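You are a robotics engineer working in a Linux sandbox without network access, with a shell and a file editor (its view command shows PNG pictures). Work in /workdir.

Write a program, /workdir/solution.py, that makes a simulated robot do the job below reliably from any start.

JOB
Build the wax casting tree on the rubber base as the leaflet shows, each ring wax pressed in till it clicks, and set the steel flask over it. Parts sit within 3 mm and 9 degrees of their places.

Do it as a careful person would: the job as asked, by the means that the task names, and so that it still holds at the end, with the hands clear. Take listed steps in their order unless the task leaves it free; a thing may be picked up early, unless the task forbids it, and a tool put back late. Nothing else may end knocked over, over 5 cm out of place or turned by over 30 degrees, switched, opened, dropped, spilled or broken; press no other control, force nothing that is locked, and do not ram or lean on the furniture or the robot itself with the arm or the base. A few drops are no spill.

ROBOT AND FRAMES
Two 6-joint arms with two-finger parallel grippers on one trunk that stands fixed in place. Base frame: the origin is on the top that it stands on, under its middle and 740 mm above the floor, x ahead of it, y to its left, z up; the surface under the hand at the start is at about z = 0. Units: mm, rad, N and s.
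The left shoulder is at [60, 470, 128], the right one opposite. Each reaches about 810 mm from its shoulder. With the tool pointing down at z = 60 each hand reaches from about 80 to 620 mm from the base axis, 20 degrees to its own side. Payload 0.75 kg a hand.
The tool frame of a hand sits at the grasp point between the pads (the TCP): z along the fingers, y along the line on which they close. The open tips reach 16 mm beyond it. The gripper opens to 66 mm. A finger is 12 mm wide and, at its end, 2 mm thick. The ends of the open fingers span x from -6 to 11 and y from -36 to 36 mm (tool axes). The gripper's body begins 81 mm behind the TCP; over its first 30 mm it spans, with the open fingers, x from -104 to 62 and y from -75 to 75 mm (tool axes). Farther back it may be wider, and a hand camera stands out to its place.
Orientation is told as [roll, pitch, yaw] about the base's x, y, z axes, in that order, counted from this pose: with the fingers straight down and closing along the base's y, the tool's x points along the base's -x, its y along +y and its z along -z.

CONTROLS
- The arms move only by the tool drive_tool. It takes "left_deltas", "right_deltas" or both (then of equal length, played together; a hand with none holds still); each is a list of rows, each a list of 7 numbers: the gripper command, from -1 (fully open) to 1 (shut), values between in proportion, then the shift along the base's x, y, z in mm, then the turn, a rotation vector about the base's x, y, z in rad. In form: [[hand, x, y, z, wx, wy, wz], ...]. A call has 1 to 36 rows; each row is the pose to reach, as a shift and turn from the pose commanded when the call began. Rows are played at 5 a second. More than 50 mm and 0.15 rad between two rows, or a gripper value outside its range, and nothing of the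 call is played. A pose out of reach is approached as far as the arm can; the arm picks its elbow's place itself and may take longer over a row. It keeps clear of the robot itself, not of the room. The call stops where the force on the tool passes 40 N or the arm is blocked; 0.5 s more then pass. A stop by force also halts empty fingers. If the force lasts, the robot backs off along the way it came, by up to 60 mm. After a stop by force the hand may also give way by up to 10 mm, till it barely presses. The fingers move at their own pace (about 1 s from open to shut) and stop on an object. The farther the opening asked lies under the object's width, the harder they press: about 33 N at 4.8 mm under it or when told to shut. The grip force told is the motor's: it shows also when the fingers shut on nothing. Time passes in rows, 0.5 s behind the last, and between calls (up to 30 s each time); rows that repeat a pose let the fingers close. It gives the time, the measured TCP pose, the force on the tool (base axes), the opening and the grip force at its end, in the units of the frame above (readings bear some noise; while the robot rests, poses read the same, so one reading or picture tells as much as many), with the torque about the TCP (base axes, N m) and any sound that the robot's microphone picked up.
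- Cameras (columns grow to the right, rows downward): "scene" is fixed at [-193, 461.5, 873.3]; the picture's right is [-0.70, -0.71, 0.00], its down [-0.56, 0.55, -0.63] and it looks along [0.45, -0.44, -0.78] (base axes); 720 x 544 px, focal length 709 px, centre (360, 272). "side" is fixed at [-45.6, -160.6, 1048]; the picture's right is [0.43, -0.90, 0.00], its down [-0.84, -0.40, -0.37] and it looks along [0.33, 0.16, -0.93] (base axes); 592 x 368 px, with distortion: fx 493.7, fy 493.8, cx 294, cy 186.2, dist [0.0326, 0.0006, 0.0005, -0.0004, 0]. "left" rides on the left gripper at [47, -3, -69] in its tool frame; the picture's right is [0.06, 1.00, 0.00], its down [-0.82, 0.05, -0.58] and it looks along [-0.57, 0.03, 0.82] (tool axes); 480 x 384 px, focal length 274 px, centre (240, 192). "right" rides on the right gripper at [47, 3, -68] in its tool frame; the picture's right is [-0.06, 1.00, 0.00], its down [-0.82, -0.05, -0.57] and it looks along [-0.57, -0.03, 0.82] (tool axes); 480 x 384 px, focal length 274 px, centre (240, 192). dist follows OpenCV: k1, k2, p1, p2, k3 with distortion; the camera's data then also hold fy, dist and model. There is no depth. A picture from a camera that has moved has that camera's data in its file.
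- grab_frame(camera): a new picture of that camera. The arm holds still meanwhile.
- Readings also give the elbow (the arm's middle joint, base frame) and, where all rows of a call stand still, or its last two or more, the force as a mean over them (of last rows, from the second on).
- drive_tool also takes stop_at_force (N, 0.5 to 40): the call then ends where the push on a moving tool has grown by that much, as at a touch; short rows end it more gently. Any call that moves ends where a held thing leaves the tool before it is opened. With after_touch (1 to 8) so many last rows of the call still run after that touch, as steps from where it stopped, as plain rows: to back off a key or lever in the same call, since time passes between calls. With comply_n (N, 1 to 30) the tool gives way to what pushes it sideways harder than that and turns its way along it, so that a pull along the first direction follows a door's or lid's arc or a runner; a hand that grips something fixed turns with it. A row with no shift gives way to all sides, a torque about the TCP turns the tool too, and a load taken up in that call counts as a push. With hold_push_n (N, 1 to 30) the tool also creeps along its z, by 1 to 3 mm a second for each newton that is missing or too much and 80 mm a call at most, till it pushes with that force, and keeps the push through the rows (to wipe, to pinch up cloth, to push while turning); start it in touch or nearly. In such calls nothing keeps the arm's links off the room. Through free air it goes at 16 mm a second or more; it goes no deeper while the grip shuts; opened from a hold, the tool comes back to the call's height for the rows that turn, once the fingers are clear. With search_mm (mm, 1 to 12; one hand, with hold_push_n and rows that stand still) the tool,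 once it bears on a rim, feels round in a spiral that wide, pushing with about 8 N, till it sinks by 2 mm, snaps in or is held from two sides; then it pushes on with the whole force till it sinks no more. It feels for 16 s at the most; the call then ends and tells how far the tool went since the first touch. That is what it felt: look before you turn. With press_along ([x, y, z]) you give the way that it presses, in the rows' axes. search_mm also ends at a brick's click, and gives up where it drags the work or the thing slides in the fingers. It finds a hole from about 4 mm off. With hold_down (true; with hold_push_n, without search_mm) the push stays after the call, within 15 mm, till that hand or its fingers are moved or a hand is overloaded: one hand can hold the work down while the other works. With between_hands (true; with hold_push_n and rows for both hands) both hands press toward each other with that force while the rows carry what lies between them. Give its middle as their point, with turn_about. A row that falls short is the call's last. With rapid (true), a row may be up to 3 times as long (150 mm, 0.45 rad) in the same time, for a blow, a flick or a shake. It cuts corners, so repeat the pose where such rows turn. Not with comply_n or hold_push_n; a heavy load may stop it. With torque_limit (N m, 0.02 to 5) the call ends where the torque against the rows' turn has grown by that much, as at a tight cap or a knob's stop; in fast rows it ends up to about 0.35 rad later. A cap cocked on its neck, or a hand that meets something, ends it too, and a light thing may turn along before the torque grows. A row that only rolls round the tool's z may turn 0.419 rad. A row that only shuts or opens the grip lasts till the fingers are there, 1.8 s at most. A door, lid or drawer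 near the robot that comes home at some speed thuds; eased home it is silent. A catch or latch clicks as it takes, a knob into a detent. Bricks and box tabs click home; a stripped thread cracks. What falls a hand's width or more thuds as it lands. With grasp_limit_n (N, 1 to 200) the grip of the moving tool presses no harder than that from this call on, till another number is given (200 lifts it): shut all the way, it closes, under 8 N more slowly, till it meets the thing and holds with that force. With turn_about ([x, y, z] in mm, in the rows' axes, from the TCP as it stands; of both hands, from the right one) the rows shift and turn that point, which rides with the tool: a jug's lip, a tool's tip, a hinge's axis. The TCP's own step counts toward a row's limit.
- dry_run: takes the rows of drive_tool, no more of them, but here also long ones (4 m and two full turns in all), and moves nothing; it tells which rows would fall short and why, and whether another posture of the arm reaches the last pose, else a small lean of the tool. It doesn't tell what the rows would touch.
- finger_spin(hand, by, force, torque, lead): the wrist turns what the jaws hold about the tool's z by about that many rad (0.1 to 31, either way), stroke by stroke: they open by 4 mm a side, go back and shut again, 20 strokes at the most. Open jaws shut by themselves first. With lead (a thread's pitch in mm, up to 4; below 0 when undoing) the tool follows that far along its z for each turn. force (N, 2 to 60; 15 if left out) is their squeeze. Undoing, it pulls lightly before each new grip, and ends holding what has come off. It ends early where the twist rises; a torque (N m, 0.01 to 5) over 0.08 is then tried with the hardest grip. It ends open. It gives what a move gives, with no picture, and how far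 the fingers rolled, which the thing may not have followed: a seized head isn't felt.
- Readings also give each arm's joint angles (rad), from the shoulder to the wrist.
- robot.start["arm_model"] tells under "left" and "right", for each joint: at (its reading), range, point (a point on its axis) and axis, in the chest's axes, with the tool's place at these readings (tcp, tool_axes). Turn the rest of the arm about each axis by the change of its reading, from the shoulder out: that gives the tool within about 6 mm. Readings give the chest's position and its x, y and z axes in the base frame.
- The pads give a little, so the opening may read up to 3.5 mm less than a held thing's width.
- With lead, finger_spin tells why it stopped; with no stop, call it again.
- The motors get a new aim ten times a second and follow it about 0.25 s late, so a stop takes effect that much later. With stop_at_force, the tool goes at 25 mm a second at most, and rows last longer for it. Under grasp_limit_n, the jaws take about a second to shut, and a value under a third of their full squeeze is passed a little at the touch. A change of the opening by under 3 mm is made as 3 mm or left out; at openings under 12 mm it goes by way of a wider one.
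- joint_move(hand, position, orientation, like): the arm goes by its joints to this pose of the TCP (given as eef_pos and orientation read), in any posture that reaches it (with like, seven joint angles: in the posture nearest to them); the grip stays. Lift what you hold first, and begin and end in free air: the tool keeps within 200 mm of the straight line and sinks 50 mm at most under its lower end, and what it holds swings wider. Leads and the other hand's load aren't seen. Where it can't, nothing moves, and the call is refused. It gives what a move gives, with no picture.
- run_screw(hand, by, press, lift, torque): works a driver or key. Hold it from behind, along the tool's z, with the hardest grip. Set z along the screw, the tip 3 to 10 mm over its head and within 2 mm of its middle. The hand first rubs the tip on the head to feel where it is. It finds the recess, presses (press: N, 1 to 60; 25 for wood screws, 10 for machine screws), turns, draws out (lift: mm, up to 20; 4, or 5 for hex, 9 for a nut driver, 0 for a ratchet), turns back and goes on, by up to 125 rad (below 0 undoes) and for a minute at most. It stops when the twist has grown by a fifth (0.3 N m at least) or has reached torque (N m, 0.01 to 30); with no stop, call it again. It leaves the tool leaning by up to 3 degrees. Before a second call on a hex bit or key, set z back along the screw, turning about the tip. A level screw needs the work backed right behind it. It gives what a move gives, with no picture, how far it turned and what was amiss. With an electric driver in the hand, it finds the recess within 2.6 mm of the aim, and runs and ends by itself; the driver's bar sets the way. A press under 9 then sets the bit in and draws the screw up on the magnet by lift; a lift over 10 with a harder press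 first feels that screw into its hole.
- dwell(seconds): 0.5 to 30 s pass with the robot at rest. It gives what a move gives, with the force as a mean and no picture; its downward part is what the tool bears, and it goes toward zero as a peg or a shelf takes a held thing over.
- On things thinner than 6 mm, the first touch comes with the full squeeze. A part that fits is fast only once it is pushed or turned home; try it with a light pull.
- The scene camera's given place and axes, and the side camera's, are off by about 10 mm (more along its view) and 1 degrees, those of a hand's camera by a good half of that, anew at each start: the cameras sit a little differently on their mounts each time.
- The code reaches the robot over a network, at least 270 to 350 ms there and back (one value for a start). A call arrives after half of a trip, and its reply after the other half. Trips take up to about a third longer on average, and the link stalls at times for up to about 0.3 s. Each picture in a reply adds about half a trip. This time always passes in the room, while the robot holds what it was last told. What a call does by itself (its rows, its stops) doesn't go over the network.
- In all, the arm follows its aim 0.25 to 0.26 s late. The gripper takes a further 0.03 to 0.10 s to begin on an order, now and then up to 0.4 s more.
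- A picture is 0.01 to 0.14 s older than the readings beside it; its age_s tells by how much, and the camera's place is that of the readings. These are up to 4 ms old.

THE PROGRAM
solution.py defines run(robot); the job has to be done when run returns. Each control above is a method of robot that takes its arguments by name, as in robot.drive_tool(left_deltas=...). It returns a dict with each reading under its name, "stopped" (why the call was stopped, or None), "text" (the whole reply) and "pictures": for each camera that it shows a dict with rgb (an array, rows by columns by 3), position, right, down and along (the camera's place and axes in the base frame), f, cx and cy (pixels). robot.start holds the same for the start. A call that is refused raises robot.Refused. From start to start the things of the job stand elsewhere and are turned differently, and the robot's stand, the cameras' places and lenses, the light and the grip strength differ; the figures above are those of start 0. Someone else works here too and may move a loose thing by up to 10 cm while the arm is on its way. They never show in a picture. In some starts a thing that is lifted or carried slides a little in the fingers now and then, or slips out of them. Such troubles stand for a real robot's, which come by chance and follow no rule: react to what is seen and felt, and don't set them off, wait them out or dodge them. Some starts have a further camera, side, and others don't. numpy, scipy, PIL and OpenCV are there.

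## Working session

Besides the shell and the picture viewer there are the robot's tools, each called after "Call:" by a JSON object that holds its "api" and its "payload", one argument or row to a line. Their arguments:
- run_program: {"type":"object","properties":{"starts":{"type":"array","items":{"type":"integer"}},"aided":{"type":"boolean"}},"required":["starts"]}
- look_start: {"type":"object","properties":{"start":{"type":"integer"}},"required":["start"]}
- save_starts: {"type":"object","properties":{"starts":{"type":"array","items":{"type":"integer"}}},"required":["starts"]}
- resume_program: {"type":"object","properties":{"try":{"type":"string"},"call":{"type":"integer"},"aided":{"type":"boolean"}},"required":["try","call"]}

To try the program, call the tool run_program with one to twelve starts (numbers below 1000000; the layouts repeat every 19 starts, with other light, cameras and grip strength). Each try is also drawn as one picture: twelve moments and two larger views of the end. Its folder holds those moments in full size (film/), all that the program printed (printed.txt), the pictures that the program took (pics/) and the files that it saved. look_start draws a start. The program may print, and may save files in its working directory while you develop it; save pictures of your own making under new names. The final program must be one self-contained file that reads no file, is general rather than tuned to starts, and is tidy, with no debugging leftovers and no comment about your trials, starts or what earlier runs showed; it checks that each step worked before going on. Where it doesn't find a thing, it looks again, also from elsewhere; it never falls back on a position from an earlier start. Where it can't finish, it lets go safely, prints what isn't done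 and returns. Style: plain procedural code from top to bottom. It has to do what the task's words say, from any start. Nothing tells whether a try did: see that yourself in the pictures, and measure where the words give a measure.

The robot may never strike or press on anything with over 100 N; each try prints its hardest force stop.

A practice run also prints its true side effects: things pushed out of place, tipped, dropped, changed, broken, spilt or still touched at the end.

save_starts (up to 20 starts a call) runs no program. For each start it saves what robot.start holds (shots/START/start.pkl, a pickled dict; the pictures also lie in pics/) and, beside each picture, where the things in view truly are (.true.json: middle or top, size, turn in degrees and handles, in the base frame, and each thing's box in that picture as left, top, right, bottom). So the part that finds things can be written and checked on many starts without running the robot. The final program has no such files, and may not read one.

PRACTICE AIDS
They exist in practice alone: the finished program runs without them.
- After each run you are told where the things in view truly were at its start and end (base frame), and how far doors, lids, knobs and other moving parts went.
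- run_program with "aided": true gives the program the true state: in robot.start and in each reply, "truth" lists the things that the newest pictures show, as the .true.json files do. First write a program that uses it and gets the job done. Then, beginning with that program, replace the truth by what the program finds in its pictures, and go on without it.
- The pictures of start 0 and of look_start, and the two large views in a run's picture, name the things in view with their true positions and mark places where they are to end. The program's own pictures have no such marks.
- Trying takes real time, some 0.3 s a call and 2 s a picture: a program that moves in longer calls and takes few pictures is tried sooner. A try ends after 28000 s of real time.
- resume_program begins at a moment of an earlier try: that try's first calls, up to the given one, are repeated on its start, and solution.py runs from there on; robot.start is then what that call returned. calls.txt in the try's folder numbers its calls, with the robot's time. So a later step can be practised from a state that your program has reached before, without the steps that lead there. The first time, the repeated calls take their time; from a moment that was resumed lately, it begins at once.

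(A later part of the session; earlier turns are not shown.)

```bash
cd /workdir && ls && wc -l src/*.py
```

```text
__pycache__
a1.py
a2.py
a3.py
build.py
dv.py
e.py
ed.py
k1.py
k2.py
lay.py
lg.sh
lib0.py
ls_truth.py
mont.py
pics
pk.py
pl.py
pla.sh
plot.py
py
res.py
runs
sh2.py
shots
show.py
shw.py
sol.py
solution.py
src
src_040
src_ctx2
start0
t1.py
t10.py
t11.py
t12.py
t13.py
t14.py
t15.py
t16.py
t17.py
t18.py
t19.py
t2.py
t20.py
t3.py
t4.py
t5.py
t6.py
t7.py
t8.py
t9.py
u1.py
u2.py
u3.py
u4.py
vis0.py
   53 src/dev.py
   24 src/e1.py
    3 src/full.py
  254 src/p1.py
  243 src/p2.py
  152 src/p3.py
  234 src/p4.py
  137 src/p5.py
  181 src/p6.py
  310 src/p7.py
  441 src/p8.py
   13 src/resume.py
   12 src/surv.py
 2057 total
```

```bash
cd /workdir && cat src/p8*.py
```

```text
# ---------------------------------------------------------------- handling

# Sideways offsets at which a tight fit is tried, one after another.
PROBES = np.r_[0 * circle(2), .6 * circle(5)[[0, 2, 4, 1, 3]], 0 * circle(1), 1.1 * circle(7)][:, :2]


def lift(arm, height, step=6.):
    steer(arm, shift(z=height) @ arm.T, step, free=False)


def room_for_fingers(pic, way):
    """Updates what lies close to a loose thing from a picture; tells whether the grasp still has room."""
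    spot = way.thing.T[:2, 3]
    for thing in all_but(way.thing):
        if thing.colour and thing.owner is None and norm(cloud_of([thing])[:, :2] - spot).min() < 45:
            refit(pic, thing, 6)
    return clearance(way.arm, way.thing.T @ way.grasp.T, way.opening, surroundings(spot, way.thing))[0] > -2


def take_hold(way):
    """Lowers the fingers around a thing, correcting by sight on the way, and closes them."""
    def hand(distance):
        return shift(*distance * way.exit) @ place(thing) @ grasp.T

    arm, thing, grasp = way.arm, way.thing, way.grasp
    top = ((cloud_of([thing]) - hand(0)[:3, 3]) @ way.exit).max()
    set_opening(arm, way.opening)
    visit(arm, hand(top + 32))
    for distance, slide, tolerance in ((top + 11, 25, 2), (4, 0, 1.2), (0, 0, .9)):
        pic = watch(arm, thing, slide)
        if thing.owner is None and not room_for_fingers(pic, way):
            raise Trouble(f'the fingers have no room around the {title(thing)}')
        settle_at(arm, hand(distance), tolerance, free=distance > 0)
    frail = thing.kind in RINGS + ('spacer',)  # thin wax cracks in a firm or hasty grip
    for _ in range(4):
        set_opening(arm, 0, grasp_limit_n=7 if frail else 200)
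        if arm.opening < grasp.width + 1:
            break
        lift(arm, .7)
    log('gripped', thing.kind, arm.opening, arm.reply[arm.name + '_finger_force'], diff(inv(arm.T) @ hand(0), np.eye(4)) * DEG)
    if not -2.5 < arm.opening - grasp.width < 1.5:
        raise Trouble(f'the fingers did not close on the {title(thing)}')
    if frail:
        set_opening(arm, 0, grasp_limit_n=12)
    thing.width = arm.opening


def pick_up(way):
    arm, thing = way.arm, way.thing
    take_hold(way)
    offset = diff(inv(arm.T) @ thing.T @ way.grasp.T, np.eye(4)) * [1, 0, 1, 0, 1, 0]  # the fingers centre the rest
    thing.T = thing.gripped = nudge(np.eye(4), offset) @ inv(way.grasp.T)
    thing.owner, thing.rest = arm, None
    steer(arm, shift(*32 * way.exit / way.exit[2]) @ arm.T, free=False)
    watch(arm)


def let_go(arm, thing, owner):
    """Opens the fingers as far as there is room and draws them straight up, clear of what they held."""
    points, width = surroundings(arm.T[:2, 3], thing), max(arm.opening, thing.width)
    gap = max((10, 7.5, 5), key=lambda g: min(g / 2, clearance(arm, arm.T, width + g, points)[0] + 1.5))
    set_opening(arm, width + gap)
    put(thing, place(thing), owner)
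    lift(arm, cloud_of(tree() if owner else [thing])[:, 2].max() + 18 - arm.T[2, 3], 4)


def set_down(arm, thing, T):
    """Lowers a held thing to the table in about this pose, and lets go."""
    visit(arm, shift(z=30) @ T @ inv(thing.T))
    refit_held(look(arm), thing)
    settle_at(arm, shift(z=4) @ T @ inv(thing.T), 1.5)
    steer(arm, shift(z=-1) @ T @ inv(thing.T), 3, free=False)
    let_go(arm, thing, None)
    thing.T = T
    come_to_rest(thing)
    if not thing.rest:
        search(thing)


def get_rid_of(arm, thing):
    """Sets a held thing down on a free spot, as near to a good resting pose as the hand can turn it."""
    for spot in free_spots(thing, arm.T)[::3]:
        points, found = surroundings(spot, thing), []
        for grasp in fan(shift(), ROUND, np.linspace(-1.1, 1.1, 23), 0):
            T = grasp.T @ thing.T
            body = apply(T, thing.shape.cloud)
            T = shift(*spot - body.mean(0)[:2], -min(body[:, 2].min(), -4)) @ T
            tilt = min(norm(T[2, :3] - lie[2, :3]) for _, lie in good_rests(thing.kind))
            found.append((pose_cost(arm, T @ inv(thing.T), arm.opening + 12, points, 35, .8) + 50 * tilt, tilt, T))
        cost, _, T = min(found, key=first)
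        if cost < 20 + 50 * min(tilt for _, tilt, _ in found):
            return set_down(arm, thing, T)
    raise Trouble(f'there is no room to set the {title(thing)} down')


def home(parent, seat):
    """Where a part belongs. Rings follow their runner's hub, but not the slack in its turn."""
    if parent.kind == 'runner':
        return pose(world.base.T[:3, :3], place(parent)[:3, 3]) @ seat
    return world.base.T @ (seat if parent is world.base else parent.seat @ seat)


def mouth(kind, parent, seat):
    """The thing that a part goes into or over, and the part's pose when it just begins to."""
    if kind in ('runner', 'spacer'):
        rod = next(t for t in tree() if t.kind == 'rod')
        return rod, upright(place(rod) @ shift(z=76))
    entry = place(parent) @ seat @ shift(z=dict(rod=16, flask=10.5).get(kind, STEM_TIP - COLLAR))
    return parent, pose(upright(world.base.T @ seat)[:3, :3], entry[:3, 3])


def stops(kind):
    """The heights above the mouth at which the hand stops to look."""
    return (118, 102, 80, 40, 12) if kind == 'flask' else (26, 12)


def fit_seat(arm, thing, parent, seat, rise=0.):
    """The seat for a held part; for a ring, turned as far as the hand needs room, as it can be set square later.

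    Before the approach, which begins higher by rise, the part's pose comes to count from the like side that suits best.
    """
    points = surroundings(world.base.T[:2, 3], thing)
    swivels = [0] if thing.kind not in RINGS else np.linspace(-PI / 2, PI / 2, 81) if rise else np.linspace(-.2, .2, 11)
    for slack in (0, .7):
        cost, S, swivel = min(((25 * min(abs(a), .25) + pose_cost(
            arm, home(parent, seat) @ turn(z=a) @ inv(thing.T @ S), arm.opening, points, rise, slack), S, a)
            for S in SYMMETRIES[thing.kind][:None if rise else 1] for a in swivels), key=first)
        if cost < np.inf:
            thing.T, thing.gripped = thing.T @ S, thing.gripped @ S
            if slack or swivel: log('SEAT', f'{slack} {cost:.0f} {swivel:.2f}')
            return seat @ turn(z=swivel)
    raise Trouble(f'the {title(thing)} cannot be mounted the way that it is held')


def peek(pic, guide, over):
    """Looks at what a part goes into, from the nearest pose at which the fingers and their load leave it in sight."""
    def merit(hand):
        eye = Record(**{**vars(pic), 'T': hand @ arm.camera})
        shown = sample(clear, project(eye, marks)[None], cv2.INTER_NEAREST).mean()
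        return min(shown, enough) - .002 * norm(hand[:3, 3] - over[:3, 3])

    arm, clear, points = pic.arm, free_sight(pic), obstacles(pic.arm)
    kind, near = load(arm)[0].kind, cKDTree(points)
    if guide.kind == 'rod':
        marks, enough = apply(place(guide), (5.5 if kind in RINGS else 7) * circle(12) + 76 * UP), 1
    elif kind == 'rod':
        marks, enough = apply(guide.T, 8 * circle(12) + 22 * UP), 1
    else:
        marks, enough = cloud_of([guide]), .35 * (kind in RINGS)
    views = [shift(x, y, z) @ over for x, y in grid(-27, 27, -27, 27, 1.5) for z in (0, 18)]
    view = next(T for T in sorted(views, key=merit, reverse=True)
                if apart(T, over) < 1 or route_room(arm, [T], points, near)[0] > 3)
    settle_at(arm, view, 2.5)
    pic = watch(arm, guide, 12)
    if kind == 'rod':
        find_hole(pic)
    log('PEEK', diff(view, over)[:3])
    if apart(view, over) > 3:
        steer(arm, shift(z=-4) @ over)


def sink(arm, goal):
    """Lowers the hand gently; tells whether it got as deep as the goal."""
    for _ in range(2):
        steer(arm, goal, 2.2, free=False)
        if arm.T[2, 3] < goal[2, 3] + 1.3:
            return True
    return False


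def insert(arm, thing, parent, seat):
    """Lines a held part up over its place, feels it in with light touches, lets it down and lets go."""
    def entry():
        return mouth(thing.kind, parent, seat)[1]

    def hand(height, probe=(0, 0)):
        return shift(*probe, height) @ entry() @ inv(thing.T)

    guide, heights = mouth(thing.kind, parent, seat)[0], stops(thing.kind)
    seat = fit_seat(arm, thing, parent, seat, entry()[2, 3] + heights[0] - home(parent, seat)[2, 3])
    visit(arm, hand(heights[0] + 4))
    pic = watch(arm, world.base if guide.kind == 'rod' else guide, 25)
    for height in heights[1:-1]:
        settle_at(arm, hand(height), 1.5)
        watch(arm, guide)
    for probe in PROBES * (1.4 if thing.kind in RINGS else 1):
        seat = fit_seat(arm, thing, parent, seat)
        peek(pic, guide, hand(heights[-1]))
        seat = fit_seat(arm, thing, parent, seat)
        settle_at(arm, hand(3.5, probe), .7, 4)
        if sink(arm, hand(-3.5, probe)):
            sink(arm, hand(-6.3, probe))
        pic = watch(arm, None if guide.kind == 'rod' else guide)
        offset = diff(place(thing), entry())
        log('PECK', thing.kind, offset * DEG, arm.force)
        if offset[2] < -4.7 and norm(offset[:2]) < 2.7 and norm(offset[3:5]) < .12:
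            break
        lift(arm, 10)
    else:
        raise Trouble(f'the {title(thing)} does not go in')
    for _ in range(6):
        height = place(thing)[2, 3] - home(parent, seat)[2, 3]
        if height < (3 if thing.kind in RINGS else 1):
            break
        steer(arm, shift(z=max(height - 20, -2)) @ home(parent, seat) @ inv(thing.T), 3, free=False)
        log('SLIDE', thing.kind, diff(place(thing), home(parent, seat)) * DEG, arm.force)
    thing.seat = shift(*seat[:3, 3])
    let_go(arm, thing, parent)
    thing.T = thing.seat @ turn(z=yaw_of(thing.T))
    watch(arm, thing, 12)


def straighten(ring):
    """Takes a mounted ring from above and sets it, with what it is fixed to, square with the base."""
    goal, points, found = home(ring.owner, ring.seat), surroundings(place(ring)[:2, 3], ring), []
    for way in options(ring, [place(ring)], 10, 35, .5):
        for S in SYMMETRIES[ring.kind]:
            twist = diff(goal @ S, place(ring))
            hands = [nudge(place(ring), twist * share) @ way.grasp.T for share in (0, .5, 1)]
            if abs(twist[5]) < 2.1 and np.ptp([joints_for(way.arm, hand) for hand in hands], axis=0).max() < 2.4:
                costs = [pose_cost(way.arm, hand, way.opening - 5, points, 35, .5) for hand in hands]
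                found.append((way.cost + max(costs) + abs(twist[5]), way, S))
    cost, way, S = min(found, key=first, default=(np.inf, None, None))
    if cost == np.inf:
        raise Trouble(f'neither arm can straighten the {title(ring)}')
    take_hold(way)
    ring.T, height = ring.T @ S, way.arm.T[2, 3] - .5
    for _ in range(3):
        watch(way.arm, ring)
        error = diff(home(ring.owner, ring.seat), place(ring)) * [1, 1, 0, 0, 0, 1]
        log('STRAIGHTEN', error * DEG)
        if norm(error * [1, 1, 0, 0, 0, 30]) < 1:
            break
        grip, error[2] = inv(place(ring)) @ way.arm.T, height - way.arm.T[2, 3]
        steer(way.arm, nudge(place(ring), error) @ grip, 2, free=False)
        ring.T = ring.seat @ turn(z=yaw_of(inv(place(ring.owner)) @ way.arm.T @ inv(grip)))
    let_go(way.arm, ring, ring.owner)


def askew(ring):
    error = diff(place(ring), home(ring.owner, ring.seat))
    log('ASKEW?', ring.kind, error * DEG, np.degrees(yaw_of(ring.T)))
    return norm(error[:2]) > 1.8 or not ring.clicked and abs(ring.T[1, 0]) > .06


def hover_over(rings):
    """Brings a fingertip over each of two opposite rings, or both over one; gives the arm and its pose on the tops."""
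    x, y = rings[0].seat[:2, 3]
    opening, yaws = (2 * BRANCH - 1.5, np.arctan2(y, x) + ROUND[3::6]) if len(rings) > 1 else (3, ROUND[::3])
    top = shift(*np.mean([apply(place(r), r.shape.cloud.max(0) * UP) for r in rings], 0)) @ turn(z=yaw_of(world.base.T))
    points = surroundings(top[:2, 3], *rings)
    cost, arm, G = min(((pose_cost(arm, top @ G, opening, points, 45) + .003 * apart(arm.T, top), arm, G)
                        for arm in world.arms for yaw in yaws for tilt in TILTS
                        for G in [turn(z=yaw) @ turn(y=tilt) @ DOWN @ shift(x=4.9 * np.sign(tilt))]),
                       key=lambda way: way[0])
    if cost == np.inf:
        raise Trouble('neither arm can press the rings in')
    visit(arm, shift(z=max(100 - top[2, 3], 25)) @ top @ G)
    set_opening(arm, opening)
    return arm, G


def ring_tops(arm, rings, slide=0):
    """Looks at the rings; gives the pose midway between their tops."""
    pic = watch(arm, rings[0], slide)
    if not refit(pic, rings[-1]):
        watch(arm, rings[-1], slide)
    tops = [apply(place(ring), ring.shape.cloud.max(0) * UP) for ring in rings]
    return shift(*np.mean(tops, 0)) @ turn(z=yaw_of(place(rings[0].owner)))


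def press(rings):
    """Presses rings in till they click. Opposite rings are pressed together, as one alone would tip the runner."""
    if all(ring.clicked for ring in rings):
        return
    for attempt in range(4):
        arm, G = hover_over(rings)
        top = ring_tops(arm, rings, 25)
        crooked = [ring for ring in rings if askew(ring)]
        if not crooked or attempt == 3:
            break
        straighten(crooked[0])
    steer(arm, shift(z=9) @ top @ G)
    top = ring_tops(arm, rings)
    settle_at(arm, shift(z=3.5) @ top @ G, .8, 4)
    goal = world.clicks + sum(not ring.clicked for ring in rings)
    steer(arm, shift(z=-2) @ top @ G, 2.5, free=False)
    touch, q = arm.T, joints(arm, arm.aim)
    for step in range(20):
        force = arm.force[2]
        log('PRESS', diff(arm.T, top @ G) * DEG, arm.force, arm.reply.get('heard'))
        if world.clicks >= goal or force > 12 + 10 * len(rings):
            break
        drift = diff(touch, arm.T) * [1, 1, 0, 1, 1, 1]
        q = q + .4 * (joints_for(arm, nudge(arm.T, drift)) - joints_for(arm, arm.T))
        q = q - jacobian(arm, q, arm.T[:3, 3])[2] * 3 / STIFFNESS
        move(arm, [q] * 3)
    move(arm, [joints_for(arm, shift(z=1) @ arm.T) - arm.lag.mean(0)], 4)
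    lift(arm, max(100 - top[2, 3], 25))
    if world.clicks < goal:
        raise Trouble(f'a {title(rings[0])} did not click')
    for ring in rings:
        ring.clicked = True
    ring_tops(arm, rings, 12)
    if askew(rings[0]):
        straighten(rings[0])


# ---------------------------------------------------------------- the job

def mount(kind, colour, parent, seat):
    """Fetches a part, by way of a spot on the table if need be, and puts it in its seat."""
    if any(t.kind == kind and np.array_equal(t.seat[:, 3], seat[:, 3]) for t in load(parent)):
        return
    for _ in range(6):
        for arm in world.arms:
            for thing in load(arm)[:1]:
                if (thing.kind, thing.colour) == (kind, colour):
                    clicks = world.clicks
                    insert(arm, thing, parent, seat)
                    thing.clicked = world.clicks > clicks
                    return checkpoint('mounted')
                get_rid_of(arm, thing)
        rise = mouth(kind, parent, seat)[1][2, 3] + stops(kind)[0] - home(parent, seat)[2, 3]
        plan = plan_move(loose(kind, colour), home(parent, seat), rise)
        log('PLAN', kind, plan.arm.name, f'{plan.cost:.0f}', plan.rest, plan.goal is not None and plan.goal[:3, 3], plan.grasp.width, plan.grasp.T[:3, 2], plan.exit)
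        pick_up(plan)
        checkpoint('picked')
        if plan.rest:
            set_down(plan.arm, plan.thing, plan.goal)
        elif plan.goal is None:
            get_rid_of(plan.arm, plan.thing)
    raise Trouble(f'no good grip was found on the {colour} part')


def study_base():
    """Finds how the square hole in the base is turned, and from which side the tree is best built."""
    for arm, view in views_around(apply(world.base.T, 22 * UP), 3):
        visit(arm, view)
        if find_hole(watch(arm, world.base, 25)):
            return choose_front()
    raise Trouble('the hole in the base does not show')


def check_tree():
    """Looks the tree over from three sides: every ring has to show in its seat, and the top has to stand square."""
    unseen = [t for t in tree() if t.kind in RINGS]
    for view in views_around(apply(world.base.T, 70 * UP), 3):
        pic = look_from(*view)
        seen = [t for t in tree() if refit(pic, t, 6)]
        unseen = [t for t in unseen if not any(t is u for u in seen)]
    if unseen:
        mark_astray(*unseen)
        raise Trouble(f'a {title(unseen[0])} does not show in its seat')
    crooked = [ring for ring in load(part('runner', 'yellow')) if askew(ring)]
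    if len(crooked) > 1:
        straighten(crooked[0])


def build_tree():
    """Does those of the leaflet's steps that are not yet done, in their order."""
    base, rod = world.base, part('rod', 'red')
    if not load(base) and not rod.owner:
        study_base()
    mount('rod', 'red', base, shift(z=6))
    for colour, ring_colour, height in (('orange', 'blue', 22), ('yellow', 'green', 68)):
        if colour == 'yellow':
            mount('spacer', 'red', rod, shift(z=28))
        mount('runner', colour, base, shift(z=height))
        runner = part('runner', colour)
        for socket in SOCKETS:
            mount(ring_colour, ring_colour, runner, shift(*socket, 12 + COLLAR))
        for axis in (0, 1):
            press([ring for ring in load(runner) if ring.seat[axis, 3]])
    mount('purple', 'purple', rod, shift(z=76 + COLLAR) @ QUARTERS[1])  # crosswise, the fingers have room
    press([part('purple', 'purple')])
    if part('flask', 'steel').owner is None:
        check_tree()
    mount('flask', 'steel', base, shift(z=6))


def free_hands():
    """Notes what has left the fingers, lets go of what they hold in vain, and draws the hands up."""
    for arm in world.arms:
        for thing in load(arm)[:1]:
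            if arm.opening < max(thing.width - 3, 1.2) or 'left the tool' in str(arm.reply['stopped']):
                put(thing, place(thing), None)
                mark_astray(thing)
        if not load(arm) and arm.grip > .99:
            set_opening(arm, arm.opening + 12)
        if arm.T[2, 3] < 130:
            lift(arm, 30)


def recover():
    """Finds again whatever has gone astray; if nothing has, a held part is set down to be taken anew."""
    free_hands()
    for arm in world.arms:
        if load(arm) and not world.astray:
            get_rid_of(arm, load(arm)[0])
    while world.astray:
        search(world.astray[0])
        del world.astray[0]


def progress():
    return sum(t.clicked + (t.seat is not None) for t in world.things)


def clear_hands():
    for arm in world.arms * 2:
        try:
            free_hands()
            for thing in load(arm)[:1]:
                get_rid_of(arm, thing)
            park(arm)
        except Trouble as trouble:
            print(f'Setback: {trouble}.')


def run(robot):
    world.robot = robot
    world.arms = [new_arm(name, robot.start) for name in ('left', 'right')]
    setbacks = []
    while len(setbacks) < 40 and setbacks.count(progress()) < 8:
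        try:
            if world.base is None:
                survey()
            recover()
            build_tree()
            break
        except (Trouble, ValueError) as trouble:
            print(f'Setback: {trouble}.')
            log('SETBACK', trouble, '' if isinstance(trouble, Trouble) else __import__('traceback').format_exc())
            checkpoint('setback')
            setbacks.append(progress())
    clear_hands()
    seated = [(t.kind, t.colour) for t in (tree() if world.base else []) if t.clicked or t.kind not in RINGS]
    undone = [f'{count - seated.count(key)} {title(new_thing(*key, None))}'
              for key, count in WANTED.items() if seated.count(key) < count]
    print(f'Not done; still to be seated: {", ".join(undone)}.' if undone else 'The tree stands in its flask.')
```

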